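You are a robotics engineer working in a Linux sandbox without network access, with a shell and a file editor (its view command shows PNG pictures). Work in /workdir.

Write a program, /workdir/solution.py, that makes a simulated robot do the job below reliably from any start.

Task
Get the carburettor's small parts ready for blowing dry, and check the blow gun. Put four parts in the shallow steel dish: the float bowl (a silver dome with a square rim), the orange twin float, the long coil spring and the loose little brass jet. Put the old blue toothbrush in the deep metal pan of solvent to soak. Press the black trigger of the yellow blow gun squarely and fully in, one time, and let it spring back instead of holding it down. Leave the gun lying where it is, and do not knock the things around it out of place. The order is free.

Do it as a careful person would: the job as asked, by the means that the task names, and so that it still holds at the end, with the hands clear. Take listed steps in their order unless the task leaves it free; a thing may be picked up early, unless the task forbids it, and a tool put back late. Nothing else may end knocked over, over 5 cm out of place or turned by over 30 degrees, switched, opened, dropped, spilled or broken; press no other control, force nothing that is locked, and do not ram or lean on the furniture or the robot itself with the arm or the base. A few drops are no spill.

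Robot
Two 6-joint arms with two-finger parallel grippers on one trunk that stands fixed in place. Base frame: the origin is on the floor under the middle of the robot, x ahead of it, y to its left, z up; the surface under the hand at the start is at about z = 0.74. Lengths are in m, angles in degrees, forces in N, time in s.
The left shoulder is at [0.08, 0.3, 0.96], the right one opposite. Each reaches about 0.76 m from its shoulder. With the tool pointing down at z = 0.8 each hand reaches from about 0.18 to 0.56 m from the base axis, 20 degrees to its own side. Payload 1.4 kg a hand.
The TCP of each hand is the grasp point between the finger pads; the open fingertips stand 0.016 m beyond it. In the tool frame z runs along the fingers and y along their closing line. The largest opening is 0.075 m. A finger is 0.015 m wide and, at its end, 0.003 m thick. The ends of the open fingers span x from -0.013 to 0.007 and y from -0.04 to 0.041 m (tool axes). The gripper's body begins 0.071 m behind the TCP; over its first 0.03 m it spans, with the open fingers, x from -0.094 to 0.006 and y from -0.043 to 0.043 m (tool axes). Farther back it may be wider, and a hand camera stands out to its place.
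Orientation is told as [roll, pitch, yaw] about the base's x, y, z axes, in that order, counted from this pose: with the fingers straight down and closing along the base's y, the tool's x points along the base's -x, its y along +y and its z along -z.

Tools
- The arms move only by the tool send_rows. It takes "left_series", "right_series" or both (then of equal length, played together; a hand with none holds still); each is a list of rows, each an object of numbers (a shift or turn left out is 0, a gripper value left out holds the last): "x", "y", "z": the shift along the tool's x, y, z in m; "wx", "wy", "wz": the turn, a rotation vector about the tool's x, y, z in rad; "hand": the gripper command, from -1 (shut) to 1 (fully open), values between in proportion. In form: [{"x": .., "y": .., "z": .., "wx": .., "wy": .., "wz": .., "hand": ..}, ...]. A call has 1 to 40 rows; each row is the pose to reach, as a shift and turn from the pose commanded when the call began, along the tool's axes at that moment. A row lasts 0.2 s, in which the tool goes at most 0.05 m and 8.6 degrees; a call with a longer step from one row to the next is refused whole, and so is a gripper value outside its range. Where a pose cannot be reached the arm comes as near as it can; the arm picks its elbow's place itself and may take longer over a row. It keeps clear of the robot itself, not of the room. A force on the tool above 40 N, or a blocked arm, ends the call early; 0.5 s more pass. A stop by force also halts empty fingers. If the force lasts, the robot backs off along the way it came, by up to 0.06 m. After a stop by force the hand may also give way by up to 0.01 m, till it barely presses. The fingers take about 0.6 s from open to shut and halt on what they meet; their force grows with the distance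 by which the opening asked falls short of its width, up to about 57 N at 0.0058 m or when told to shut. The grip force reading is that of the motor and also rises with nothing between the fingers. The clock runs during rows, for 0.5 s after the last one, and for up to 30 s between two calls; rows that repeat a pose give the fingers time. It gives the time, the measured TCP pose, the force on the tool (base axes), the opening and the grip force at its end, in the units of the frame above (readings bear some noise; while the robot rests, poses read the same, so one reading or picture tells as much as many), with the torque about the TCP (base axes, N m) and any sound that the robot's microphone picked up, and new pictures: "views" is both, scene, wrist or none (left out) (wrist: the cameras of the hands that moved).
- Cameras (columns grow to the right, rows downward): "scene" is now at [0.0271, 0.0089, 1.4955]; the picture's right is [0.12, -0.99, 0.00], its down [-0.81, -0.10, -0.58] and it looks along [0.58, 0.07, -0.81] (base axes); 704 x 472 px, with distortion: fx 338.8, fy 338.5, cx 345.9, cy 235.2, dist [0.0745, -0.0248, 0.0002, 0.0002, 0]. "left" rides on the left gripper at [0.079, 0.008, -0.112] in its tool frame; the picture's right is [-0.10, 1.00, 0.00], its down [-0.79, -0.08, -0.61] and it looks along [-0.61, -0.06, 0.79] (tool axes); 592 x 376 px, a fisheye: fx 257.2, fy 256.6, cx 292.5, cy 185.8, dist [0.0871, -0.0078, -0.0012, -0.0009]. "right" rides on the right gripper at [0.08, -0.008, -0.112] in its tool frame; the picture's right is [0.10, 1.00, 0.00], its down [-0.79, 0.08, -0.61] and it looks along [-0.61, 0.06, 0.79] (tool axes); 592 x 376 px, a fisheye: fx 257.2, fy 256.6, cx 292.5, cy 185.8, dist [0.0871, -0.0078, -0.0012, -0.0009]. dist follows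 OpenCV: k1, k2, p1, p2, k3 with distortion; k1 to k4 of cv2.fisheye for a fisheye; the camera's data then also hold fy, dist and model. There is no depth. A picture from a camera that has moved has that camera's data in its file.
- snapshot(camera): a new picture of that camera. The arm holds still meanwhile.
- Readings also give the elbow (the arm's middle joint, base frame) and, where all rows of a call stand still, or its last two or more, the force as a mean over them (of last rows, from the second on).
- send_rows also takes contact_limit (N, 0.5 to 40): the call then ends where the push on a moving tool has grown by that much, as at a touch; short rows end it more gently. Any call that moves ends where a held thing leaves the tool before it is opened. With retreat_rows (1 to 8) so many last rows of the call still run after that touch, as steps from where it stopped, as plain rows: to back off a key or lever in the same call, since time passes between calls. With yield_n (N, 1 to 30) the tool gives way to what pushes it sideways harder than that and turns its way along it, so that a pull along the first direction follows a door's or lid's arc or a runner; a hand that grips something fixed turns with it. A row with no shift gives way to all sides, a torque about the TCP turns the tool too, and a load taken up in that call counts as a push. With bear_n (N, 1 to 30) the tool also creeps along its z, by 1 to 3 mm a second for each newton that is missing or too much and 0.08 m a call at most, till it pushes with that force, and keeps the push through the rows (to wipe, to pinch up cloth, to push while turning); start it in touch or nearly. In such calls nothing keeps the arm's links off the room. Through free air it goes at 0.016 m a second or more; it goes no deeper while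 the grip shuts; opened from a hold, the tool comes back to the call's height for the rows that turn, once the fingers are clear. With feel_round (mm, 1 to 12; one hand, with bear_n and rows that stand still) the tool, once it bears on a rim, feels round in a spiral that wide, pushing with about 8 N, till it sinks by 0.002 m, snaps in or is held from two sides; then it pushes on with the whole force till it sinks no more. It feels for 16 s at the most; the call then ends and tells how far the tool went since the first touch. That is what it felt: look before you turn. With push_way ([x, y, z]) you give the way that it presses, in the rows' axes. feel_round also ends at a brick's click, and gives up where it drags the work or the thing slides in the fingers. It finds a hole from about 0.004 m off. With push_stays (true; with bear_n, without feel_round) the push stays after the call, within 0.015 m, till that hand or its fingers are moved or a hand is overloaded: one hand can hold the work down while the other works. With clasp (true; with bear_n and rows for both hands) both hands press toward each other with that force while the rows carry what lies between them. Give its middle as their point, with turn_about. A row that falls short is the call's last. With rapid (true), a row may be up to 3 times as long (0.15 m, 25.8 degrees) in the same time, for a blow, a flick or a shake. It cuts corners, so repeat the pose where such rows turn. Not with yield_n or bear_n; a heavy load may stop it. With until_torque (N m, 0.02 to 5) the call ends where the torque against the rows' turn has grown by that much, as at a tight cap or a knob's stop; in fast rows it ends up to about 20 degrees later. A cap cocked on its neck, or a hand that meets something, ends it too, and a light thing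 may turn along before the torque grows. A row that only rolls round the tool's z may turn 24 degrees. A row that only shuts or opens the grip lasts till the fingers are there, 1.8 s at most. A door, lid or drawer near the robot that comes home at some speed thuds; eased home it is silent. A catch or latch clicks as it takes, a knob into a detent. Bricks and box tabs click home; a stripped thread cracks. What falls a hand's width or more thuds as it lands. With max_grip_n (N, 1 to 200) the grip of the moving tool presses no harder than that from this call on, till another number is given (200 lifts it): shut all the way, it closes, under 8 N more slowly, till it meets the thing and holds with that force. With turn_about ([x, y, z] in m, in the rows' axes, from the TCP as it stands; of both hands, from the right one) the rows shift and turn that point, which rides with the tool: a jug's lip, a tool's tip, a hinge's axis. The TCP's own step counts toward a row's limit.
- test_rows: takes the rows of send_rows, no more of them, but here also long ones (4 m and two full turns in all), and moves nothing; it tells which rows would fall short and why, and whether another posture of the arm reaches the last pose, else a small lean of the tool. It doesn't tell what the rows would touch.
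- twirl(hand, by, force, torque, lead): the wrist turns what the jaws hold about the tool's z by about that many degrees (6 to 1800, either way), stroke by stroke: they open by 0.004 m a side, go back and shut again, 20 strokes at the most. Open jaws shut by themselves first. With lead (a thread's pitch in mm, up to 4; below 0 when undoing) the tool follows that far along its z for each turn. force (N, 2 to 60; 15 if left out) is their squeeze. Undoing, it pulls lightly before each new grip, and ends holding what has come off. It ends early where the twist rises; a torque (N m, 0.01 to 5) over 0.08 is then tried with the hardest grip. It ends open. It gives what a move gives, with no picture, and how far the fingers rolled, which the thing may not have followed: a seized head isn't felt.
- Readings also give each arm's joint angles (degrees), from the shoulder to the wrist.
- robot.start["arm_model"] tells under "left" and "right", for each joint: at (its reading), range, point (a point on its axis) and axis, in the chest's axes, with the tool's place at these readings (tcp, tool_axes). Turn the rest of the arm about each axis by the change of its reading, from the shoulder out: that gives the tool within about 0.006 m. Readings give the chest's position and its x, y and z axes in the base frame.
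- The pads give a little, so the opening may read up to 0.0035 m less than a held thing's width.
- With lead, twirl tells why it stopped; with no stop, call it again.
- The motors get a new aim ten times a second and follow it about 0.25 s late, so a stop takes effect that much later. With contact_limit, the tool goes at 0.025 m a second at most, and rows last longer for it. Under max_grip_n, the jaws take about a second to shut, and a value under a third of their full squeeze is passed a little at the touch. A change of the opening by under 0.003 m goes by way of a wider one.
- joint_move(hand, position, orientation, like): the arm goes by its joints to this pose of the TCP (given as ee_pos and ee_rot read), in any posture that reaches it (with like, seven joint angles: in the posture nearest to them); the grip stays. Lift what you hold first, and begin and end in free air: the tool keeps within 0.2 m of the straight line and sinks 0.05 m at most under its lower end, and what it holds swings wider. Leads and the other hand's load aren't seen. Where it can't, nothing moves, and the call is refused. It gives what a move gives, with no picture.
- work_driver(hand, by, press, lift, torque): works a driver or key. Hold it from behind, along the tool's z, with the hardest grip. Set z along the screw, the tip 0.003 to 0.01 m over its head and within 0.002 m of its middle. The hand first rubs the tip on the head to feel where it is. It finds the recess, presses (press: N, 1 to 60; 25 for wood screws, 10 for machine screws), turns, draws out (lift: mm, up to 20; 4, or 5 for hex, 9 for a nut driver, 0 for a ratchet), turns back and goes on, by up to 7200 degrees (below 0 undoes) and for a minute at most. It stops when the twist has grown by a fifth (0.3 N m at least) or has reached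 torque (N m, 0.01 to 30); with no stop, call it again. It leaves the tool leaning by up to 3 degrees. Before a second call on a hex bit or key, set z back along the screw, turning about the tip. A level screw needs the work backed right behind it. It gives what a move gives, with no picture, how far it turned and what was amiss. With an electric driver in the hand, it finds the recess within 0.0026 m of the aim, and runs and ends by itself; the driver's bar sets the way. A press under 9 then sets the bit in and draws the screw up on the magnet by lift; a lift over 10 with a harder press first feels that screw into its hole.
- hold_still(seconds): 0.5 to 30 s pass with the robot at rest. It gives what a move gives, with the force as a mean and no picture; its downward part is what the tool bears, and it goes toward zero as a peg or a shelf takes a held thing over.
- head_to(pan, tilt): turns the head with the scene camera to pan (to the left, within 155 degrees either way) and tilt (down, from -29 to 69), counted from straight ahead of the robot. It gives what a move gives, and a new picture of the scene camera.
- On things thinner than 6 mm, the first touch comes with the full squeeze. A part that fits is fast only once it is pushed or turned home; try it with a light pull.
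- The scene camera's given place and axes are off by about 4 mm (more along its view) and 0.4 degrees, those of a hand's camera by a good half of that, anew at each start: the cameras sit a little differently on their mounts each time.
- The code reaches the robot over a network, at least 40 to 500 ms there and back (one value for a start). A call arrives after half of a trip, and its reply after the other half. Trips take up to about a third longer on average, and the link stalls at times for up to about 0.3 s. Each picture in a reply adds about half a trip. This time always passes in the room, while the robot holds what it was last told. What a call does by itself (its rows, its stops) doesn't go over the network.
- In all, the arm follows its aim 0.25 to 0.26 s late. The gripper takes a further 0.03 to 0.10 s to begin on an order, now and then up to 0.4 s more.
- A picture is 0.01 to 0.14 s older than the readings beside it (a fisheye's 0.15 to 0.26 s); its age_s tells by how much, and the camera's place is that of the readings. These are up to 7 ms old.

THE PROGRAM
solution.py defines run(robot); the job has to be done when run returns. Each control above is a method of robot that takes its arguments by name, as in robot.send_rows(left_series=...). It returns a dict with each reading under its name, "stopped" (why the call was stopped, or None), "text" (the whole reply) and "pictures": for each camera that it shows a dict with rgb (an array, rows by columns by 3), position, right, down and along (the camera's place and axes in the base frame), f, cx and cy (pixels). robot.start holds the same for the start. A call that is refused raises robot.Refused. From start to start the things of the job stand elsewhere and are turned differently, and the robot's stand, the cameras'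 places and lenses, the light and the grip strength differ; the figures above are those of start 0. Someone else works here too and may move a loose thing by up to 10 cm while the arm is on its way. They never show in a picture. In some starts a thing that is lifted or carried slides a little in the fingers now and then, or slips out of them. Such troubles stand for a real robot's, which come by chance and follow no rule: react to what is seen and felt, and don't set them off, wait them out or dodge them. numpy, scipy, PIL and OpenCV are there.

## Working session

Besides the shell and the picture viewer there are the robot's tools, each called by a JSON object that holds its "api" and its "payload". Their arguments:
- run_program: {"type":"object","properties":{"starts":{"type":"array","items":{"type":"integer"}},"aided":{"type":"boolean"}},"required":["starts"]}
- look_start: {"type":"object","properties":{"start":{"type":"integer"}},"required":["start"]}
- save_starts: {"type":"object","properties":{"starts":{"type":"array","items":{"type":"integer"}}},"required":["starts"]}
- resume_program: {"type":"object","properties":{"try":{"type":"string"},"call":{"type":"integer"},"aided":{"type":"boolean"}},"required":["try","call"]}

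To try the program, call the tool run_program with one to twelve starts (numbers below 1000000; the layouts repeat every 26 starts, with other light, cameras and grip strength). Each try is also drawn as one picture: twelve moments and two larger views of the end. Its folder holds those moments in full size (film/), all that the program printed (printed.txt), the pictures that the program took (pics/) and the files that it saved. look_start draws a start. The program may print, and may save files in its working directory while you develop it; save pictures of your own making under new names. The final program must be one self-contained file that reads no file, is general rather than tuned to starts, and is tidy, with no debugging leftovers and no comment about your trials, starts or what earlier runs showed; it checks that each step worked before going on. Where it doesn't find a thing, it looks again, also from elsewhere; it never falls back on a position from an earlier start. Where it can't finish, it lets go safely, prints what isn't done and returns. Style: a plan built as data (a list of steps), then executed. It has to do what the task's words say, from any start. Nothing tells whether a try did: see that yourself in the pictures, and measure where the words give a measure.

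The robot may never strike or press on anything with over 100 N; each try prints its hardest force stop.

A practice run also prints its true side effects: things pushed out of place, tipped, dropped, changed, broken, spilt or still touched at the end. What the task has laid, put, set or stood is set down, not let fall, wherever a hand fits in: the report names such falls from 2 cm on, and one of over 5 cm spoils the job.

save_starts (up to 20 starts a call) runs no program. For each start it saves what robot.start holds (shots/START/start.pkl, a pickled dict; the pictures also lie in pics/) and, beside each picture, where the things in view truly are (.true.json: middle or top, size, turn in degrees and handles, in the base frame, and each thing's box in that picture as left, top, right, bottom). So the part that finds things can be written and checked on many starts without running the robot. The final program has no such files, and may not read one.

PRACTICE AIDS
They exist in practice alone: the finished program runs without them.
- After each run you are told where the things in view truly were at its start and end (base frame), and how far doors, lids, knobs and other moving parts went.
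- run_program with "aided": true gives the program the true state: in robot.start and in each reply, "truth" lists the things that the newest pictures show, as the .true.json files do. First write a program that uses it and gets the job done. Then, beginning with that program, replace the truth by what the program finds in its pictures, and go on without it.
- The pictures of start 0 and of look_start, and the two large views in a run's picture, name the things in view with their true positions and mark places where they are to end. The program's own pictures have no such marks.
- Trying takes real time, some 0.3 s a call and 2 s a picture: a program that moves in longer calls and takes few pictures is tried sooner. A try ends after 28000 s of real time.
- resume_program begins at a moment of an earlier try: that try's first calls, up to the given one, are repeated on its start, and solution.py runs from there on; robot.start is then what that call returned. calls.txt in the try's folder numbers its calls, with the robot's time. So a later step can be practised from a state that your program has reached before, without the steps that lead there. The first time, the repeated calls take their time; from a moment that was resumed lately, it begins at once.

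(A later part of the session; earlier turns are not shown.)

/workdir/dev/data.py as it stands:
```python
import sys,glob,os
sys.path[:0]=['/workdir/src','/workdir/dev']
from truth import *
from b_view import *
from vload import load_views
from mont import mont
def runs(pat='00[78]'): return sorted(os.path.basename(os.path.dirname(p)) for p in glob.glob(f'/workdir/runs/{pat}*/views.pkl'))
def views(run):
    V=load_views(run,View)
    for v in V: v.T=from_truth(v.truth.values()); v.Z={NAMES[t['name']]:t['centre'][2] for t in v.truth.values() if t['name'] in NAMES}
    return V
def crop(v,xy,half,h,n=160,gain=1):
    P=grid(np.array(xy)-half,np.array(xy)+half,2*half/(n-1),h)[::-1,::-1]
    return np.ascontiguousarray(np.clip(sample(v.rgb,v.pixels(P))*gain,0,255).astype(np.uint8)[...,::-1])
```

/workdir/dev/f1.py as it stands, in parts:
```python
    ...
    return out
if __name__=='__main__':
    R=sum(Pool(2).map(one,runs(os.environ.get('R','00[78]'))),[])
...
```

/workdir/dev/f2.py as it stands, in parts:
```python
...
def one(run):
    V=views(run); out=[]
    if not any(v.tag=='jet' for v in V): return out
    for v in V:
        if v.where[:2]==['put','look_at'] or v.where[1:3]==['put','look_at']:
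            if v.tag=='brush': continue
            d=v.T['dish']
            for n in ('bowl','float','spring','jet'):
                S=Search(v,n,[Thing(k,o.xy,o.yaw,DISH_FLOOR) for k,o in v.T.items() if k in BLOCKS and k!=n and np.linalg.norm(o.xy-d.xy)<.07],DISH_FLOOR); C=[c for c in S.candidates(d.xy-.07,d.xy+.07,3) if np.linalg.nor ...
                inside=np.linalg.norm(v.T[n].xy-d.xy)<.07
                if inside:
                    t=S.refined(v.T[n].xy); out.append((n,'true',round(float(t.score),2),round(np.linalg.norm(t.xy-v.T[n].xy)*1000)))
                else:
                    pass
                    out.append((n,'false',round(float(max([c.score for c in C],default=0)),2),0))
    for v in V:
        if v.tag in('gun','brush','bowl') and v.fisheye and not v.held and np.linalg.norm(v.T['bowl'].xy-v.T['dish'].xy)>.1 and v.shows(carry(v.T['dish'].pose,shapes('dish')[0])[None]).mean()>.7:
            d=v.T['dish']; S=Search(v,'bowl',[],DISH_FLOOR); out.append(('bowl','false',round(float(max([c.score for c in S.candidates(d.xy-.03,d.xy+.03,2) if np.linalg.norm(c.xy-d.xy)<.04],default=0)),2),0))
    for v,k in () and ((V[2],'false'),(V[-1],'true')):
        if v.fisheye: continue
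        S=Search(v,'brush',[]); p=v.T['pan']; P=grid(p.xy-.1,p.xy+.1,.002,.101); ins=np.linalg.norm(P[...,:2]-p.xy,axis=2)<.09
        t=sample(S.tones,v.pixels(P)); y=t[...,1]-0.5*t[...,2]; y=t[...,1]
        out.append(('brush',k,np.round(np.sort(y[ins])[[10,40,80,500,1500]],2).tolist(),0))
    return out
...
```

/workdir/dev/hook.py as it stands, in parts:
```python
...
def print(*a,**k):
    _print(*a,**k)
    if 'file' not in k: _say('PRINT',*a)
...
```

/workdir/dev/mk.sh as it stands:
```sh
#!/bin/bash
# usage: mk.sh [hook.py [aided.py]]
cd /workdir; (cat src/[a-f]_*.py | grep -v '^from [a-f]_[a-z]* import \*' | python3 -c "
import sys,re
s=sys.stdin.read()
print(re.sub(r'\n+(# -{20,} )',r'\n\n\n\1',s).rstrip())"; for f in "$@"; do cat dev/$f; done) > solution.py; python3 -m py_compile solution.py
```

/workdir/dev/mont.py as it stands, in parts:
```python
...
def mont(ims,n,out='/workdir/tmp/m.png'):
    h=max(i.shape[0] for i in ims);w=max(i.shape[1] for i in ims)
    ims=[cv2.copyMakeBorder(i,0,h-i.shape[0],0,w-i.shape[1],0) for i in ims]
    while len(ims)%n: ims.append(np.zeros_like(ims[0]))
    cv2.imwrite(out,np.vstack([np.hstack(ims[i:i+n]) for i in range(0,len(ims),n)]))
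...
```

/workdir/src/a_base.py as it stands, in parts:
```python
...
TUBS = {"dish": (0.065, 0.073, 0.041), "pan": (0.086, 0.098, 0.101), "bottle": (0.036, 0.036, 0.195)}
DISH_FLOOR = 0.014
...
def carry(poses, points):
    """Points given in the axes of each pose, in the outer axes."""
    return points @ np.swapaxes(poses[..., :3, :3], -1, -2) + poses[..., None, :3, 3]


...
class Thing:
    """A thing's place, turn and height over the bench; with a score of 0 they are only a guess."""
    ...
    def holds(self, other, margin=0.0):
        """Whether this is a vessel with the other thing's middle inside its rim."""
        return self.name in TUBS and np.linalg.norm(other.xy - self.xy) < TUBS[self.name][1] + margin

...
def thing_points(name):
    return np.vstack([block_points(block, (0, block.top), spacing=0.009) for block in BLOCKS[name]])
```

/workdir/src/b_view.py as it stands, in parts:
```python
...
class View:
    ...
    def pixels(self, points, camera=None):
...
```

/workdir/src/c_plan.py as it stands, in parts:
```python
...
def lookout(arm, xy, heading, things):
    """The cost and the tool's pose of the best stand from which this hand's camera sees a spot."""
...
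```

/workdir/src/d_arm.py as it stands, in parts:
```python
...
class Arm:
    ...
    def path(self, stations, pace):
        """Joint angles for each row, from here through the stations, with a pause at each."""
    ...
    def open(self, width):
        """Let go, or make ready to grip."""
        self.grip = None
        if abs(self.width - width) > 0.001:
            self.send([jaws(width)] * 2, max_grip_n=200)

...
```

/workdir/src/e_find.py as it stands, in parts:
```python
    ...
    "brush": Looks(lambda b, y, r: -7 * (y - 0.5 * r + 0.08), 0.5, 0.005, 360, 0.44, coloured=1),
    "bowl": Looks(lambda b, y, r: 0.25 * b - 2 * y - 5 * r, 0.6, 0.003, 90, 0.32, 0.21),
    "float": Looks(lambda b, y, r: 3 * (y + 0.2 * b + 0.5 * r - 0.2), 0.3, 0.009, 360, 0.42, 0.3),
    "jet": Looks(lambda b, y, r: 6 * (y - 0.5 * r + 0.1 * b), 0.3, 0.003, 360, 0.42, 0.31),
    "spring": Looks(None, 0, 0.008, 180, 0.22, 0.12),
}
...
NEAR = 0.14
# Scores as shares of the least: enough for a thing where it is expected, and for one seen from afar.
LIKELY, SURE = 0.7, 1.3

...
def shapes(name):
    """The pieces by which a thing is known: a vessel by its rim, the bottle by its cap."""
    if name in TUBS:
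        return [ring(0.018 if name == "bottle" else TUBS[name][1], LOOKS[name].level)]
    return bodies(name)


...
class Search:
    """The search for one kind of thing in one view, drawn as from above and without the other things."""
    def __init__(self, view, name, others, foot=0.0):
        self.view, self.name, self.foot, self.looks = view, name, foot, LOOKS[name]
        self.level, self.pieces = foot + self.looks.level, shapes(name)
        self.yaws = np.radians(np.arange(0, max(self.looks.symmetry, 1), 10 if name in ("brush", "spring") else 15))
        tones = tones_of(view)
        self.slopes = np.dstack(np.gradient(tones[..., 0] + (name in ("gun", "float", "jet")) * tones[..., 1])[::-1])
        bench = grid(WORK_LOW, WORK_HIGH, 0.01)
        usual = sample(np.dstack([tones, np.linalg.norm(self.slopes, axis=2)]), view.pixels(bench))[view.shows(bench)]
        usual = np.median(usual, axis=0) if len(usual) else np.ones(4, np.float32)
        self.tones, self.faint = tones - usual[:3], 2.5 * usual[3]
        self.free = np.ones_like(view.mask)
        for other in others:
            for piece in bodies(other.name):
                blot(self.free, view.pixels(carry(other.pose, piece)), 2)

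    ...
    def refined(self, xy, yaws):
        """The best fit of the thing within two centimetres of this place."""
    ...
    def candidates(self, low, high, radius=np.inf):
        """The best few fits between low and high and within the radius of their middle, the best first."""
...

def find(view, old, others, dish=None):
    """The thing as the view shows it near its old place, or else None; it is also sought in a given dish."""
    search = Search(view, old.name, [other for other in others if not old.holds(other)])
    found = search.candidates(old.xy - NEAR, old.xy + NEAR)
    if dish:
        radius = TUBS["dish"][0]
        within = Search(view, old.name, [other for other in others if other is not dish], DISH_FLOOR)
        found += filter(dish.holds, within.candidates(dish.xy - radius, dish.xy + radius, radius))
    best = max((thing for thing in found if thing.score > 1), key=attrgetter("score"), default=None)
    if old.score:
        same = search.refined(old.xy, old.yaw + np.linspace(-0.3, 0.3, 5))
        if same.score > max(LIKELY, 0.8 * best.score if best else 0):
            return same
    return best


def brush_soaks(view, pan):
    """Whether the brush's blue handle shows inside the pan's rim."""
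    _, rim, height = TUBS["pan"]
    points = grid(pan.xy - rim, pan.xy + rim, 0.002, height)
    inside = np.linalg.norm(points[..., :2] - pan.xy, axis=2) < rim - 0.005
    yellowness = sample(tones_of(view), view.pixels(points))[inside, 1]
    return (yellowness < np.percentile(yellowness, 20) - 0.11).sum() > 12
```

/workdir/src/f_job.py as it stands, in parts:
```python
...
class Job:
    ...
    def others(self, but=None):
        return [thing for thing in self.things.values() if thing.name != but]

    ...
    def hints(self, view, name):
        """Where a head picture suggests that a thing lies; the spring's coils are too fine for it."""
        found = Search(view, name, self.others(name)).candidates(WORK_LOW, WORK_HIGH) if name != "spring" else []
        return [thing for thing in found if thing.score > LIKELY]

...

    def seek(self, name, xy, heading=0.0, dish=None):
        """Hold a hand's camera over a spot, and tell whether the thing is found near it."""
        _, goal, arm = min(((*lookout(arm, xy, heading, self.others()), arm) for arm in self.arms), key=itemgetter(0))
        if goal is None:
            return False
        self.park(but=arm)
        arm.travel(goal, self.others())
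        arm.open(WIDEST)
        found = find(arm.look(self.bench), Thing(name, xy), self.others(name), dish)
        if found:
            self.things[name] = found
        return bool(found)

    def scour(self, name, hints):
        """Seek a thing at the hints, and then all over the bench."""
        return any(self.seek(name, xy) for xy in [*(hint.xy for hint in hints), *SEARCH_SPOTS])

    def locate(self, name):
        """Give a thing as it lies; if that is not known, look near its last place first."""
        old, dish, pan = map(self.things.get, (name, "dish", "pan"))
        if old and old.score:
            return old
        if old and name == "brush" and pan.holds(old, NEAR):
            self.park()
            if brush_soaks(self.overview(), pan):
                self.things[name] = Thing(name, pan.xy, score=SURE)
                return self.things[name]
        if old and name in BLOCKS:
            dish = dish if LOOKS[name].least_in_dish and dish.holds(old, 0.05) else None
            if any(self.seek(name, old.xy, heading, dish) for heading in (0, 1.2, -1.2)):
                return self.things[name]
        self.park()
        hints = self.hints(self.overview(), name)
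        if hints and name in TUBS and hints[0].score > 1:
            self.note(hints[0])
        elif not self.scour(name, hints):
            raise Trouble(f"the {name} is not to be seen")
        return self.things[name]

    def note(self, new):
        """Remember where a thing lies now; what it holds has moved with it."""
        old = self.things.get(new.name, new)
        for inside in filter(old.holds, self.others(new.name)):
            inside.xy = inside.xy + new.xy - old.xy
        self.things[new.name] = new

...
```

{"api": "run_program", "payload": {"starts": [104,105,106]}}

```text
start 104: the program ran to its end; ended at 412 s after 144 calls; force stops 0; side effects: none; picture: runs/009_start104/film.png
truly, at the start (base frame, m): float bowl middle [0.35, -0.236, 0.76], turned 43.0 degrees; steel parts dish middle [0.45, -0.08, 0.761], turned -90.0 degrees; twin float middle [0.714, -0.186, 0.749], turned 4.0 degrees; slide spring middle [0.325, -0.146, 0.748], turned -166.0 degrees; main jet middle [0.346, 0.03, 0.743], turned -90.0 degrees; old toothbrush middle [0.635, 0.193, 0.748], turned -163.0 degrees; wash pan middle [0.692, 0.003, 0.791], turned 138.0 degrees; blow gun trigger middle [0.414, 0.138, 0.75], turned to -0.0 degrees (shut 0.0, open 18.0); pebble middle [0.512, -0.253, 0.742], turned -40.0 degrees; blow gun middle [0.4, 0.119, 0.75], turned -91.0 degrees; sweet wrapper middle [0.533, -0.241, 0.74], its own corners [[0.511, -0.244, 0.74], [0.549, -0.255, 0.74], [0.555, -0.238, 0.74], [0.516, -0.226, 0.74]], 100% lying open; fallen leaf middle [0.255, -0.158, 0.742], turned -125.0 degrees; fallen leaf middle [0.32, -0.07, 0.742], turned 153.0 degrees; vice jaw middle [0.21, 0.53, 0.81], slid to 0.0 (shut 0.0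, open 0.08); vice screw bar middle [0.135, 0.53, 0.786], turned to 0.0 degrees (shut 0.0, open 200.0)
truly, at the end (base frame, m): float bowl middle [0.443, -0.063, 0.774], turned 30.0 degrees; steel parts dish middle [0.451, -0.08, 0.761], turned -90.0 degrees; twin float middle [0.483, -0.094, 0.763], turned -45.0 degrees; slide spring middle [0.436, -0.113, 0.762], turned 150.0 degrees; main jet middle [0.487, -0.049, 0.757], turned 28.0 degrees; old toothbrush middle [0.692, 0.006, 0.788], turned -93.0 degrees; wash pan middle [0.692, 0.003, 0.791], turned 138.0 degrees; blow gun trigger middle [0.414, 0.141, 0.75], turned to -0.0 degrees (shut 0.0, open 18.0); vice jaw middle [0.21, 0.53, 0.81], slid to 0.0 (shut 0.0, open 0.08); fallen leaf middle [0.255, -0.158, 0.742], turned -125.0 degrees; blow gun middle [0.398, 0.122, 0.75], turned -94.0 degrees; sweet wrapper middle [0.533, -0.241, 0.74], its own corners [[0.511, -0.244, 0.74], [0.549, -0.255, 0.74], [0.555, -0.238, 0.74], [0.516, -0.226, 0.74]], 100% lying open; fallen leaf middle [0.32, -0.07, 0.742], turned 153.0 degrees
truly, parts that move: blow gun trigger turns from 0 (shut) to 18 (open) degrees: -0 at the start, -0 to -0 on the way, -0 at the end; vice jaw slides from 0 (shut) to 80 (open) mm: 0 at the start, 0 to 0 on the way, 0 at the end; vice screw bar turns from 0 (shut) to 200 (open) degrees: 0 at the start, 0 to 0 on the way, 0 at the end
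All done.

start 105: the program ran to its end; ended at 338 s after 128 calls; force stops 0; side effects: none; picture: runs/009_start105/film.png
truly, at the start (base frame, m): float bowl middle [0.42, -0.23, 0.76], turned -90.0 degrees; steel parts dish middle [0.45, -0.08, 0.761], turned -90.0 degrees; twin float middle [0.58, -0.197, 0.749], turned -90.0 degrees; slide spring middle [0.34, -0.16, 0.748], turned 0.0 degrees; main jet middle [0.346, 0.03, 0.743], turned -90.0 degrees; old toothbrush middle [0.6, 0.2, 0.748], turned 0.0 degrees; wash pan middle [0.65, -0.02, 0.791], turned -90.0 degrees; blow gun trigger middle [0.414, 0.138, 0.75], turned to -0.0 degrees (shut 0.0, open 18.0); blow gun middle [0.4, 0.119, 0.75], turned -91.0 degrees; vice jaw middle [0.21, 0.53, 0.81], slid to 0.0 (shut 0.0, open 0.08); vice screw bar middle [0.135, 0.53, 0.786], turned to 0.0 degrees (shut 0.0, open 200.0); fallen leaf middle [0.255, -0.158, 0.742], turned -125.0 degrees
truly, at the end (base frame, m): float bowl middle [0.442, -0.058, 0.774], turned 31.0 degrees; steel parts dish middle [0.45, -0.08, 0.761], turned -90.0 degrees; twin float middle [0.484, -0.102, 0.763], turned 130.0 degrees; slide spring middle [0.425, -0.117, 0.762], turned -36.0 degrees; main jet middle [0.418, -0.091, 0.763], turned -13.0 degrees; old toothbrush middle [0.65, -0.027, 0.789], turned 36.0 degrees; wash pan middle [0.65, -0.02, 0.791], turned -90.0 degrees; blow gun trigger middle [0.414, 0.142, 0.75], turned to -0.0 degrees (shut 0.0, open 18.0); vice jaw middle [0.21, 0.53, 0.81], slid to 0.0 (shut 0.0, open 0.08); fallen leaf middle [0.255, -0.158, 0.742], turned -125.0 degrees; blow gun middle [0.399, 0.123, 0.75], turned -93.0 degrees; pebble middle [0.512, -0.253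, 0.742], turned -40.0 degrees; sweet wrapper middle [0.533, -0.241, 0.74], its own corners [[0.511, -0.244, 0.74], [0.549, -0.255, 0.74], [0.554, -0.238, 0.74], [0.516, -0.226, 0.74]], 100% lying open
truly, parts that move: blow gun trigger turns from 0 (shut) to 18 (open) degrees: -0 at the start, -0 to -0 on the way, -0 at the end; vice jaw slides from 0 (shut) to 80 (open) mm: 0 at the start, 0 to 0 on the way, 0 at the end; vice screw bar turns from 0 (shut) to 200 (open) degrees: 0 at the start, 0 to 0 on the way, 0 at the end
All done.

start 106: the program ran to its end; ended at 376 s after 136 calls; force stops 0; side effects: none; picture: runs/009_start106/film.png
truly, at the start (base frame, m): float bowl middle [0.22, -0.173, 0.76], turned 138.0 degrees; steel parts dish middle [0.35, 0.02, 0.761], turned -90.0 degrees; twin float middle [0.51, -0.225, 0.749], turned -32.0 degrees; slide spring middle [0.224, -0.073, 0.748], turned -14.0 degrees; main jet middle [0.246, 0.13, 0.743], turned -90.0 degrees; old toothbrush middle [0.406, 0.27, 0.748], turned 98.0 degrees; wash pan middle [0.59, 0.149, 0.791], turned -3.0 degrees; blow gun trigger middle [0.314, 0.238, 0.75], turned to -0.0 degrees (shut 0.0, open 18.0); pebble middle [0.412, -0.153, 0.742], turned -40.0 degrees; sweet wrapper middle [0.433, -0.141, 0.74], its own corners [[0.411, -0.144, 0.74], [0.449, -0.155, 0.74], [0.455, -0.138, 0.74], [0.416, -0.126, 0.74]], 100% lying open; fallen leaf middle [0.22, 0.03, 0.742], turned 153.0 degrees; blow gun middle [0.3, 0.219, 0.75], turned -91.0 degrees
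truly, at the end (base frame, m): float bowl middle [0.372, 0.009, 0.774], turned -30.0 degrees; steel parts dish middle [0.35, 0.02, 0.761], turned -90.0 degrees; twin float middle [0.337, 0.049, 0.763], turned 119.0 degrees; slide spring middle [0.319, 0.007, 0.762], turned 120.0 degrees; main jet middle [0.381, 0.054, 0.757], turned 152.0 degrees; old toothbrush middle [0.591, 0.146, 0.791], turned 141.0 degrees; wash pan middle [0.59, 0.149, 0.791], turned -2.0 degrees; blow gun trigger middle [0.315, 0.243, 0.75], turned to -0.0 degrees (shut 0.0, open 18.0); blow gun middle [0.3, 0.224, 0.75], turned -92.0 degrees; vice jaw middle [0.11, 0.63, 0.81], slid to 0.0 (shut 0.0, open 0.08); vice screw bar middle [0.035, 0.63, 0.786], turned to 0.0 degrees (shut 0.0, open 200.0); pebble middle [0.412, -0.153, 0.742], turned -40.0 degrees; sweet wrapper middle [0.433, -0.141, 0.74], its own corners [[0.411, -0.144, 0.74], [0.449, -0.155, 0.74], [0.455, -0.138, 0.74], [0.416, -0.126, 0.74]], 100% lying open
truly, parts that move: blow gun trigger turns from 0 (shut) to 18 (open) degrees: -0 at the start, -0 to -0 on the way, -0 at the end; vice jaw slides from 0 (shut) to 80 (open) mm: 0 at the start, 0 to 0 on the way, 0 at the end; vice screw bar turns from 0 (shut) to 200 (open) degrees: 0 at the start, 0 to 0 on the way, 0 at the end
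All done.
```

```bash
cd /workdir && cat > dev/sm.sh <<'E'
#!/bin/bash
# compact summary of runs
for r in "$@"; do echo "== $r"; grep -E '^(STEP|FIND|HINTS|GRIP|PRINT|END)|look|stopped' /workdir/runs/$r/trace.txt | sed -E 's/^STEP (put the |press the )?/\n#/; s/^END True//; s/ +(left|right) joints allow.*//; s/^ +look ([0-9]+) True/L\1/; s/ f0\.0 / /g; s/^FIND ([a-z]+) \[[^]]*\]/F \1/; s/\[ +/[/g; s/\. /.0 /g; s/\.\]/]/g' | tr -s ' ' | awk '/^#/{printf "\n"} {printf "%s | ",$0}' | sed -E 's/(L[0-9]+ \[[^]]*\]) \[[^]]*\]/\1/g; s/\.0( |\])/\1/g'; echo; done
E
chmod +x dev/sm.sh; dev/sm.sh 009_start104 009_start105 009_start106
```

```text
== 009_start104
 | 
#look the bench over | HINTS pan pan [0.689 0 ] -0 s1.79 | HINTS dish dish [0.449 -0.084] -0 s1.99 | HINTS bottle bottle [0.88 0.198] -0 s1.64 | HINTS gun gun [0.414 0.174] 345 s1.50 | HINTS brush brush [0.638 0.187] 197 s1.66 brush [0.709 0.209] 16 s1.20 brush [0.194 -0.051] 90 s0.87 brush [0.194 -0.091] 90 s0.87 | HINTS bowl bowl [0.354 -0.245] 44 s1.75 bowl [0.17 0.012] 0 s0.83 bowl [0.171 -0.065] 1 s0.77 bowl [0.543 -0.241] -4 s0.74 | HINTS float float [0.725 -0.193] 186 s1.62 | HINTS jet jet [0.348 0.023] 1 s1.23 | HINTS spring | L3 [5.8 -2.9 -0.7] | F jet 0 s1.96 [-0 0] | L4 [8.8 -16.3 6.5] | F spring 15 s1.73 [77 -25] |  cpu 18 |  | 
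#blow gun's trigger once | GRIP gun 0 left x-10 a-0+0 l10 | L5 [-4 -0.1 0.2] | F gun 344 s1.69 [0 -2] | L6 [0.2 -0.4 -0.9] | F gun 344 s1.65 [-1 0] |  cpu 8 |  | 
#toothbrush in the solvent | GRIP brush 6.3 left x-51 a180+0 l44 | GRIP brush 4.6 left x-4 a180+0 l35 | GRIP brush 4.6 left x-4 a180+0 l35 | L7 [-0.8 -2.2 -0.1] | F brush 196 s1.74 [1 1] | L8 [-0.3 -0.1 0 ] | F brush 196 s1.57 [-1 0] | L9 [-0.6 -1.2 -0 ] | L10 [-0.7 -0.1 -1.1] | F brush 271 s1.52 [1 -3] | GRIP brush 5.3 left x-56 a-0+0 l30 | L11 [-0.9 -2 1 ] | F brush 271 s1.04 [-1 -2] | L12 [0.4 2.4 0.3] | F brush 271 s0.72 [0 -1] | L13 [-1.4 0.4 -2.9] | F pan -0 s1.79 [1 1] |  cpu 39 |  | 
#float bowl in the dish | GRIP bowl 0.8 right x-5 a-0+0 l10 | GRIP bowl 0.8 right x-5 a-0+0 l10 | L16 [-0.5 0.7 -2.2] | F bowl 43 s1.39 [-1 -0] | L17 [0.7 0.1 0.1] | F bowl 42 s1.25 [0 0] | L18 [-1.4 1 3.1] | F dish -0 s1.60 [7 -5] | L19 [-0 2 0.2] | F bowl 29 f0.014 s1.32 [-1 -2] |  cpu 8 |  | 
#twin float in the dish | GRIP float 2.5 right x9 a180+0 l44 | GRIP float 2.5 right x9 a180+0 l44 | L20 [-1.3 1.8 0.5] | F float 186 s1.88 [2 1] | L21 [1.3 -2.8 -0.6] | F float 186 s1.76 [-1 -1] | L22 [0.9 -0.1 -1.1] | F dish -0 s1.25 [-1 4] | L23 [-1.7 1.9 1.3] | F float 134 f0.014 s2.06 [0 1] |  cpu 6 |  | 
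#spring in the dish | GRIP spring 3.1 right x6 a-0+0 l20 | GRIP spring 3.1 right x6 a-0+0 l20 | L24 [0.5 -3.5 -3.3] | F spring 14 s1.99 [-4 -1] | L25 [0.6 0.2 0.4] | F spring 13 s1.79 [-1 -0] | L26 [-0.3 2.7 1.3] | F dish -0 s1.39 [-2 1] | L27 [0.6 0.6 1 ] | F spring 149 f0.014 s1.48 [0 2] |  cpu 11 |  | 
#jet in the dish | GRIP jet 3.1 right x-11 a-0+0 l20 | GRIP jet 3.1 right x-11 a-0+0 l20 | L28 [-0.5 -2 -2.9] | F jet 0 s1.53 [-0 0] | L29 [-0.3 0.6 -0.2] | F jet -1 s1.36 [-0 0] | L30 [-1 -0.8 2.5] | F dish -0 s1.21 [1 -1] | L31 [0.4 0 -0.2] | F jet 121 f0.014 s1.10 [0 -1] |  cpu 12 |  | 
#take the hands clear |  cpu 0 | PRINT All done. | 
== 009_start105
 | 
#look the bench over | HINTS pan pan [0.646 -0.012] -0 s1.74 | HINTS dish dish [0.455 -0.071] -0 s1.89 | HINTS bottle bottle [0.882 0.208] -0 s1.64 | HINTS gun gun [0.416 0.187] 345 s1.49 gun [0.453 0.151] 92 s0.73 | HINTS brush brush [0.606 0.207] 0 s1.59 brush [0.535 0.207] 180 s1.20 brush [0.194 -0.04 ] 90 s0.86 brush [0.195 0.034] 90 s0.86 | HINTS bowl bowl [0.424 -0.223] 1 s1.74 bowl [0.171 0.299] -1 s0.79 bowl [0.172 0.042] 0 s0.77 bowl [0.54 -0.235] -1 s0.76 | HINTS float float [0.585 -0.195] 89 s1.45 | HINTS jet jet [0.349 0.036] -2 s1.05 jet [0.533 -0.231] 349 s0.81 | HINTS spring | L3 [7.5 9.3 -1.6] | F jet -1 s1.90 [-0 -0] | L4 [2.7 12.4 -7.7] | F spring 3 s2.00 [89 -26] |  cpu 18 |  | 
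#blow gun's trigger once | GRIP gun 0 left x-10 a-0+0 l10 | L5 [-0.8 0 1.1] | F gun 344 s1.73 [0 -2] | L6 [0.5 -0.1 -0.1] | F gun 345 s1.70 [-1 0] |  cpu 10 |  | 
#toothbrush in the solvent | GRIP brush 2.3 left x-68 a-0+0 l35 | GRIP brush 2.3 left x-68 a-0+0 l35 | L7 [-1 -2.9 -0.7] | F brush 0 s1.67 [-0 1] | L8 [0.6 -0.5 -0.1] | F brush 0 s1.52 [-1 -0] | L9 [0.1 3.5 -3 ] | F pan -0 s1.75 [2 1] |  cpu 12 |  | 
#float bowl in the dish | GRIP bowl 0.8 right x-5 a-0+0 l10 | GRIP bowl 0.8 right x-5 a-0+0 l10 | L12 [-5.9 -3.4 0.3] | F bowl -1 s1.57 [0 -2] | L13 [-0.8 1.4 0 ] | F bowl -0 s1.27 [-1 -0] | L14 [-1.9 -3.5 -0.6] | F dish -0 s1.22 [0 -2] | L15 [2.5 0.6 -0.6] | F bowl 32 f0.014 s1.56 [2 0] |  cpu 8 |  | 
#twin float in the dish | GRIP float 2.7 right x-8 a-0-12 l35 | GRIP float 2.7 right x-8 a-0-12 l35 | L16 [-5.2 2.4 -0.6] | F float 90 s1.82 [-2 2] | L17 [-0.7 -0.4 0.6] | F float 91 s1.83 [0 1] | L18 [4.2 -5.9 0.4] | F dish -0 s1.52 [2 -2] | L19 [0.9 3.8 -0.3] | F float 315 f0.014 s2.15 [0 1] |  cpu 5 |  | 
#spring in the dish | GRIP spring 3.6 right x6 a-0+0 l20 | GRIP spring 3.6 right x6 a-0+0 l20 | L20 [-0.3 0.4 1.4] | F spring -0 s1.92 [3 1] | L21 [0.7 -1.3 0.4] | F spring -0 s1.84 [5 -0] | L22 [-0.3 -1 0.1] | F dish -0 s1.25 [-3 5] | L23 [0.6 1.7 -2.4] | F spring 141 f0.014 s1.40 [22 94] |  cpu 11 |  | 
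#jet in the dish | GRIP jet 1.2 right x-10 a-0+0 l10 | GRIP jet 1.2 right x-10 a-0+0 l10 | L24 [2.4 -1.1 -0.1] | F jet -0 s1.62 [-0 0] | L25 [-0.7 0.1 0 ] | F jet -0 s1.47 [-1 0] | L26 [-2.8 1.2 1.3] | F dish -0 s1.41 [1 -2] | L27 [2.6 -0.5 -1.2] | FIND NONE jet [0.415 -0.092] 0 s0.00 None | L28 [-1.1 -0.3 0 ] | F jet 66 f0.014 s1.31 [7 11] |  cpu 10 |  | 
#take the hands clear |  cpu 0 | PRINT All done. | 
== 009_start106
 | 
#look the bench over | HINTS pan pan [0.585 0.153] -0 s1.83 | HINTS dish dish [0.347 0.026] -0 s1.87 dish [0.188 -0.126] -0 s0.76 dish [0.173 0.044] -0 s0.75 | HINTS bottle bottle [0.781 0.31 ] -0 s1.66 | HINTS gun gun [0.314 0.285] 344 s1.44 gun [0.35 0.245] 91 s0.72 | HINTS brush brush [0.408 0.274] 100 s1.63 brush [0.42 0.206] 280 s1.29 brush [0.212 0.439] 63 s0.83 brush [0.188 0.387] 108 s0.74 | HINTS bowl bowl [0.222 -0.17 ] 48 s2.36 bowl [0.44 -0.15] -3 s0.75 bowl [0.439 -0.125] 2 s0.74 | HINTS float float [0.517 -0.224] 144 s1.14 float [0.202 0.027] 125 s0.75 | HINTS jet jet [0.247 0.133] 180 s1.13 | HINTS spring | L3 [2.8 5.4 0.4] | F float 149 s1.97 [-0 0] | L4 [5.3 8.1 -0.5] | F jet -1 s1.97 [-0 0] | L5 [2.1 2.3 -1.7] | F spring 164 s2.34 [-22 60] |  cpu 19 |  | 
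#blow gun's trigger once | GRIP gun 0.1 left x-8 a-0+0 l-0 | L6 [-1.4 -1.5 0.8] | F gun 345 s1.74 [-1 -2] | L7 [0.6 -1.1 0.1] | F gun 344 s1.71 [1 -1] |  cpu 8 |  | 
#toothbrush in the solvent | GRIP brush 0.5 left x-7 a180+0 l10 | GRIP brush 0.5 left x-7 a180+0 l10 | L8 [-0.2 0.9 0.5] | F brush 98 s1.47 [1 -1] | L9 [-1.1 1 0.5] | F brush 99 s1.44 [-1 -2] | L10 [-1.1 0.9 -0.1] | F pan -0 s1.83 [2 4] |  cpu 14 |  | 
#float bowl in the dish | GRIP bowl 1.6 right x-0 a-90+0 l-20 | GRIP bowl 1.6 right x-0 a-90+0 l-20 | L13 [-2 -0 2.2] | F bowl 48 s2.13 [-0 -1] | L14 [-0.5 0.4 0.5] | F bowl 48 s2.03 [-0 -0] | L15 [1.7 -3.8 -3.2] | F dish -0 s1.83 [7 -3] | L16 [1.6 -0.6 -4.4] | F bowl 61 f0.014 s1.45 [-1 -0] |  cpu 7 |  | 
#twin float in the dish | GRIP float 1.2 right x8 a180+0 l30 | GRIP float 1.2 right x8 a180+0 l30 | L17 [-1.7 0.6 4.1] | F float 150 s1.90 [1 -1] | L18 [-0.8 2 0 ] | F float 149 s1.86 [1 -1] | L19 [2.3 -1.1 -3.9] | F dish -0 s1.43 [-1 2] | L20 [0.1 -0.7 0.4] | F float 299 f0.014 s2.18 [4 -4] |  cpu 6 |  | 
#spring in the dish | GRIP spring 5.9 right x1 a180+0 l-10 | GRIP spring 5.9 right x1 a180+0 l-10 | L21 [1.1 1.2 1.4] | F spring 165 s2.77 [-1 -1] | L22 [0.2 -0.6 0.2] | F spring 165 s2.75 [-0 1] | L23 [-1 -0.1 -1.8] | F dish -0 s1.64 [1 0] | L24 [-0.1 0.5 -0.6] | F spring 124 f0.014 s3.11 [4 -4] |  cpu 13 |  | 
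#jet in the dish | GRIP jet 5.5 right x3 a180-12 l30 | GRIP jet 5.5 right x3 a180-12 l30 | L25 [1.6 1.2 -2.5] | F jet -0 s1.58 [-1 1] | L26 [-0.9 0.7 0.4] | F jet -2 s1.58 [0 0] | L27 [-1.8 -0.7 0.3] | F dish -0 s1.46 [1 1] | L28 [0.9 0.2 1.2] | F jet 242 f0.014 s2.04 [-2 -1] |  cpu 9 |  | 
#take the hands clear |  cpu 0 | PRINT All done. | 
```

View /workdir/runs/009_start105/film.png

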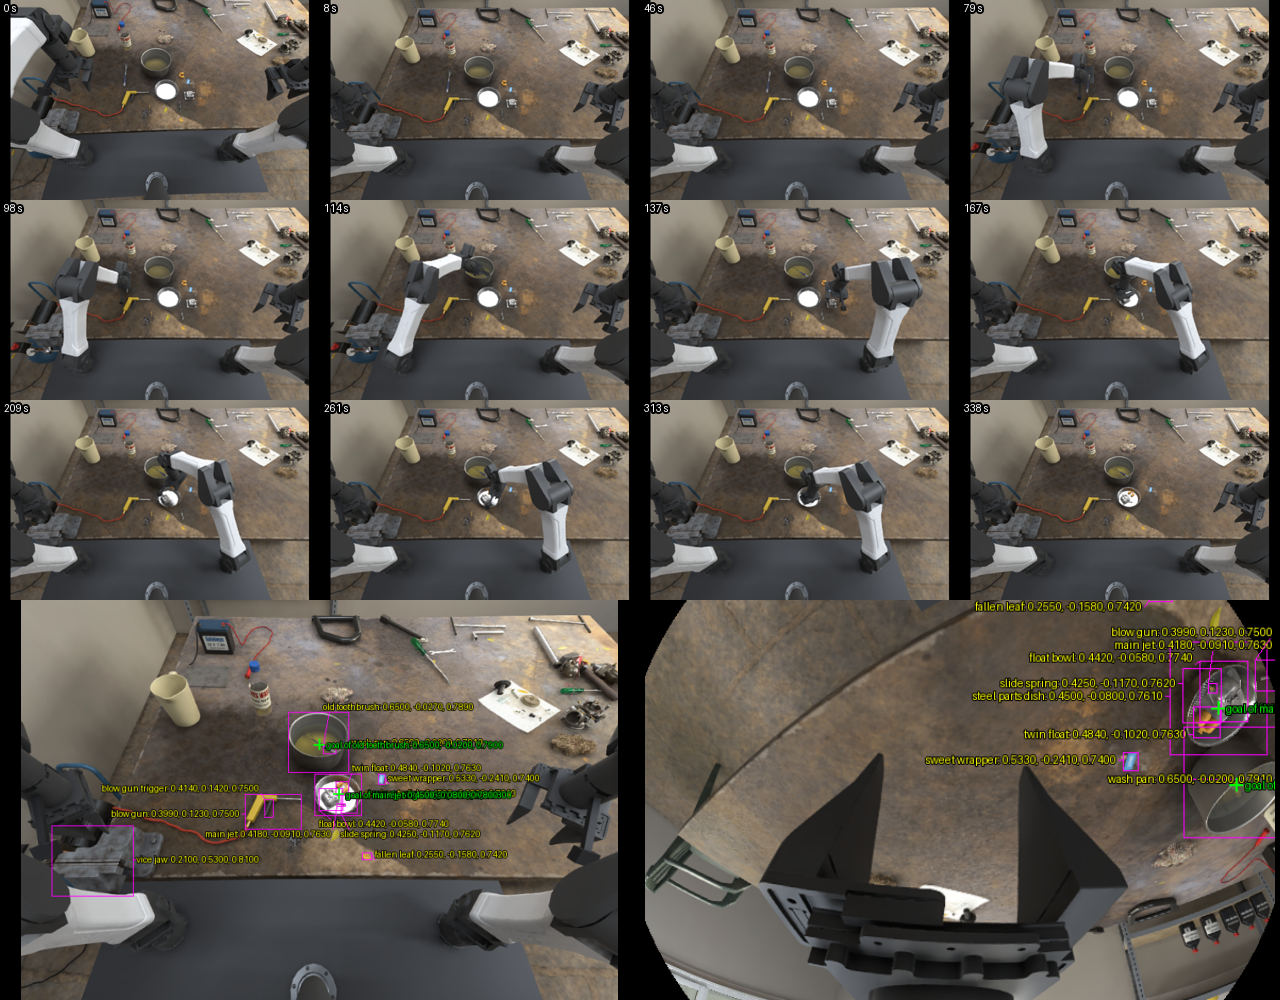

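```bash
cd /workdir/dev && cat > sv.py <<'E'
from data import *
from e_find import *
def draw(v,mask=True):
    im=v.rgb.astype(np.uint8)[...,::-1].copy()
    if mask: cv2.drawContours(im,cv2.findContours(v.mask.astype(np.uint8),cv2.RETR_LIST,cv2.CHAIN_APPROX_NONE)[0],-1,(255,128,0))
    for old,oth,d,r in getattr(v,'finds',[]):
        if r:
            t=Thing(**r)
            for p in shapes(t.name): cv2.polylines(im,[cv2.convexHull(np.int32(v.pixels(carry(t.pose,p))))],True,(0,255,0))
    cv2.putText(im,f'{v.run}/{v.k}',(2,12),0,.45,(0,255,255)); return im
if __name__=='__main__':
    ims=[]
    for a in sys.argv[1:]:
        r,ks=a.split(':'); V=views(os.path.basename(sorted(glob.glob(f'/workdir/runs/*_start{r}'))[-1]))
        ims+=[draw(V[int(k)]) for k in ks.split(',')]
    mont(ims,2)
E
python3 sv.py 104:11,12 105:23,27
```

```text
(no output)
```

View /workdir/tmp/m.png

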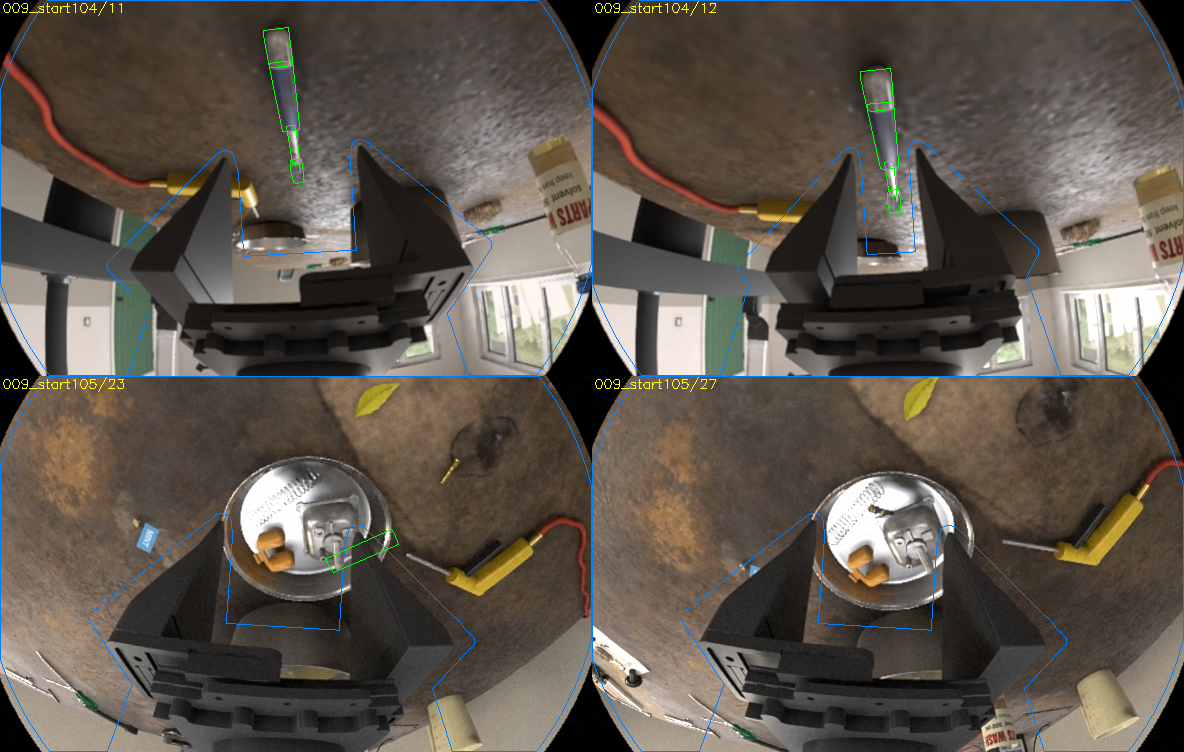

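```bash
cd /workdir/dev && export OMP_NUM_THREADS=1 OPENBLAS_NUM_THREADS=1 && cat > f3.py <<'E'
from data import *
from e_find import *
from multiprocessing import Pool
cv2.setNumThreads(1)
def one(run):
    out=[]; rng=np.random.default_rng(0)
    for v in views(run):
        for old,oth,d,r in getattr(v,'finds',[]):
            old=Thing(**old); oth=[Thing(**o) for o in oth]
            if old.score and r:
                S=Search(v,old.name,oth+[Thing(**r)])
                for k in range(4):
                    a=rng.uniform(0,6.28); xy=old.xy+.06*np.array([np.cos(a),np.sin(a)])
                    out.append((old.name,'bare',S.refined(xy,old.yaw+np.linspace(-.3,.3,5)).score))
                out.append((old.name,'same',r['score']))
    return out
R=sum(Pool(2).map(one,runs(sys.argv[1])),[])
for key in sorted({r[:2] for r in R}): print(key,np.round(np.percentile([r[2] for r in R if r[:2]==key],[0,10,50,90,100]),2))
E
python3 f3.py 009; sed -i 's/self.tones, self.faint = tones - usual\[:3\], 2.5 \* usual\[3\]/self.tones, self.faint = tones - usual[:3], (1.5 if foot else 2.5) * usual[3]/' ../src/e_find.py; python3 - <<'E'
s=open('/workdir/dev/f2.py').read()
s=s.replace("S.candidates(d.xy-.07,d.xy+.07,3) if np.linalg.norm(c.xy-d.xy)<.065]","S.candidates(d.xy-.065,d.xy+.065,.065) if np.linalg.norm(carry(c.pose,thing_points(n))[:,:2]-d.xy,axis=1).max()<.073]").replace("S.refined(v.T[n].xy)","S.refined(v.T[n].xy,v.T[n].yaw+np.linspace(-.3,.3,5))").replace("d.xy+.03,2)","d.xy+.03)")
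open('/workdir/dev/f2.py','w').write(s)
E
python3 f2.py
```

```text
('bowl', 'bare') [0.04 0.07 0.12 0.28 0.35]
('bowl', 'same') [1.25 1.26 1.48 2.08 2.13]
('brush', 'bare') [0.04 0.05 0.08 0.19 0.34]
('brush', 'same') [0.72 0.95 1.5  1.69 1.74]
('dish', 'bare') [0.   0.03 0.06 0.12 0.3 ]
('dish', 'same') [1.21 1.22 1.42 1.64 1.83]
('float', 'bare') [0.02 0.03 0.04 0.09 0.1 ]
('float', 'same') [1.76 1.79 1.85 1.89 1.9 ]
('gun', 'bare') [0.02 0.03 0.04 0.06 0.06]
('gun', 'same') [1.65 1.67 1.7  1.73 1.74]
('jet', 'bare') [0.07 0.1  0.15 0.22 0.45]
('jet', 'same') [1.36 1.42 1.55 1.6  1.62]
('pan', 'bare') [0.05 0.05 0.14 0.26 0.27]
('pan', 'same') [1.75 1.75 1.79 1.82 1.83]
('spring', 'bare') [0.02 0.04 0.13 0.21 0.28]
('spring', 'same') [1.79 1.81 1.96 2.76 2.77]
('bowl', 'false') [0.0, 0.53, 0.62, 1.04] 0
('bowl', 'true') [1.37, 1.42, 1.42, 1.42, 1.45, 1.46, 1.49, 1.49, 1.57, 1.58, 1.58, 1.64, 1.68, 1.69, 1.7, 1.7, 1.76, 1.8, 1.8, 1.81, 1.82, 1.87, 1.88, 1.9, 1.97, 1.98, 1.99, 2.09] 13
('float', 'false') [0.0, 0.0, 0.0, 0.0, 0.0, 0.0, 0.0] 0
('float', 'true') [1.87, 1.91, 1.93, 1.99, 2.04, 2.04, 2.08, 2.11, 2.14, 2.28, 2.29, 2.29, 2.29, 2.31, 2.42, 2.44, 2.45, 2.46, 2.47, 2.48, 2.48] 5
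('jet', 'false') [0.0, 0.0, 0.37, 0.41, 0.51, 0.56, 0.56, 0.56, 0.57, 0.57, 0.59, 0.62, 0.64, 0.75, 0.77, 0.78, 0.83, 0.83, 0.96, 1.01, 1.06] 0
('jet', 'true') [0.57, 1.15, 1.56, 1.79, 1.99, 2.07, 2.13] 15
('spring', 'false') [0.0, 0.0, 0.0, 0.0, 0.0, 0.0, 0.0, 0.0, 0.0, 0.0, 0.0, 0.0, 0.97, 1.23] 0
('spring', 'true') [1.89, 1.93, 2.22, 2.24, 2.34, 2.34, 2.49, 2.57, 2.62, 2.77, 2.79, 2.81, 2.99, 3.07] 14
```

```bash
cd /workdir && python3 - <<'E'
p='/workdir/src/e_find.py'; s=open(p).read()
s=s.replace("0.32, 0.21)","0.32, 0.24)").replace("0.42, 0.31)","0.42, 0.34)").replace("0.22, 0.12)","0.22, 0.18)")
s=s.replace('''# Scores as shares of the least: enough for a thing where it is expected, and for one seen from afar.
LIKELY, SURE = 0.7, 1.3''','''# Scores as shares of the least: enough for a thing where it is expected, for a hint, and for a find from afar.
EXPECTED, HINT, SURE = 0.55, 0.7, 1.3''')
a=s.index("def find("); b=s.index("def brush_soaks")
s=s[:a]+'''def find(view, old, others, dish=None):
    """The thing as the view shows it near its old place, or else None; it is also sought in a given dish."""
    search = Search(view, old.name, [other for other in others if not old.holds(other)])
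    found = search.candidates(old.xy - NEAR, old.xy + NEAR)
    if dish:
        floor, rim, _ = TUBS["dish"]
        within = Search(view, old.name, [other for other in others if other is not dish], DISH_FLOOR)
        found += [thing for thing in within.candidates(dish.xy - floor, dish.xy + floor, floor)
                  if np.linalg.norm(carry(thing.pose, thing_points(old.name))[:, :2] - dish.xy, axis=1).max() < rim]
        search = within if old.foot else search
    best = max((thing for thing in found if thing.score > 1), key=attrgetter("score"), default=None)
    if old.score or search.foot:
        same = search.refined(old.xy, old.yaw + np.linspace(-0.3, 0.3, 5))
        if same.score > max(EXPECTED, 0.8 * best.score if best else 0):
            return same
    return best


'''+s[b:]
open(p,'w').write(s)
p='/workdir/src/f_job.py'; s=open(p).read()
s=s.replace("> LIKELY","> HINT")
s=s.replace('''    def seek(self, name, xy, heading=0.0, dish=None):
        """Hold a hand's camera over a spot, and tell whether the thing is found near it."""
        _, goal, arm = min(((*lookout(arm, xy, heading, self.others()), arm) for arm in self.arms), key=itemgetter(0))
''','''    def seek(self, guess, heading=0.0, dish=None):
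        """Hold a hand's camera over a thing's guessed place, and tell whether it is found near there."""
        stands = [(*lookout(arm, guess.xy, heading, self.others()), arm) for arm in self.arms]
        _, goal, arm = min(stands, key=itemgetter(0))
''')
s=s.replace('''Thing(name, xy), self.others(name), dish)
        if found:
            self.things[name] = found''','''guess, self.others(guess.name), dish)
        if found:
            self.note(found)''')
s=s.replace("self.seek(name, xy) for","self.seek(Thing(name, xy)) for").replace("self.seek(name, old.xy, heading, dish)","self.seek(old, heading, dish)")
open(p,'w').write(s)
E
cat > dev/sm.py <<'E'
"""One line a run, with whatever stands out."""
import sys,glob,re,os,numpy as np
for d in sorted(sum((glob.glob(f'/workdir/runs/{p}*') for p in sys.argv[1:]),[])):
    if not os.path.exists(d+'/trace.txt'): continue
    out=[]; lastgrip=None; fmax=0
    for l in open(d+'/trace.txt'):
        l=l.strip()
        if l.startswith('STEP'): out.append('#'+next((w for w in('trigger','toothbrush','bowl','twin','spring','jet','clear') if w in l),'survey')[:3])
        elif l.startswith('look'):
            k=l.split()[1]
            if 'False' in l: out.append(f'L{k}:unmatched')
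        elif l.startswith('FIND NONE'): out.append(f'L{k}:NO-{l.split()[2]}')
        elif l.startswith('FIND'):
            s=float(re.search(r' s([\d.]+)',l)[1]); dx=np.array(re.findall(r'\[([^]]*)\]',l)[-1].split(),float)
            if s<1.12 or (np.linalg.norm(dx)>12 and out[-1:]!=['#sur']): out.append(f'L{k}:{l.split()[1]}(s{s},{np.linalg.norm(dx):.0f}mm)')
        elif l.startswith('GRIP'):
            if l!=lastgrip: out.append('g'+l.split()[2].split('.')[0]+l.split()[3][0])
            lastgrip=l
        elif l.startswith('PRINT'): out.append('<'+l.split(': ',1)[-1].replace('PRINT ','')+'>')
        elif m:=re.search(r' F\[([^]]*)\]',l):
            f=np.linalg.norm(np.array(m[1].split(','),float))
            if f>14: out.append(f'F{f:.0f}@{l.split()[0]}')
            if h:=re.search(r'heard: (\w+)',l): out.append(f'{h[1]}@{l.split()[0]}')
    print(os.path.basename(d)[9:],' '.join(out))
E
python3 dev/sm.py 009; dev/mk.sh hook.py
```

```text
104 #sur #tri g0l click@18 #too g6l g4l g5l L11:brush(s1.04,2mm) L12:brush(s0.72,1mm) #bow g0r #twi g2r #spr g3r #jet g3r L31:jet(s1.1,1mm) #cle <All done.>
105 #sur #tri g0l click@18 #too g2l #bow g0r #twi g2r #spr g3r L23:spring(s1.4,97mm) #jet g1r L27:NO-jet L28:jet(s1.31,13mm) #cle <All done.>
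106 #sur #tri g0l click@22 #too g0l #bow g1r #twi g1r #spr g5r #jet g5r #cle <All done.>
```

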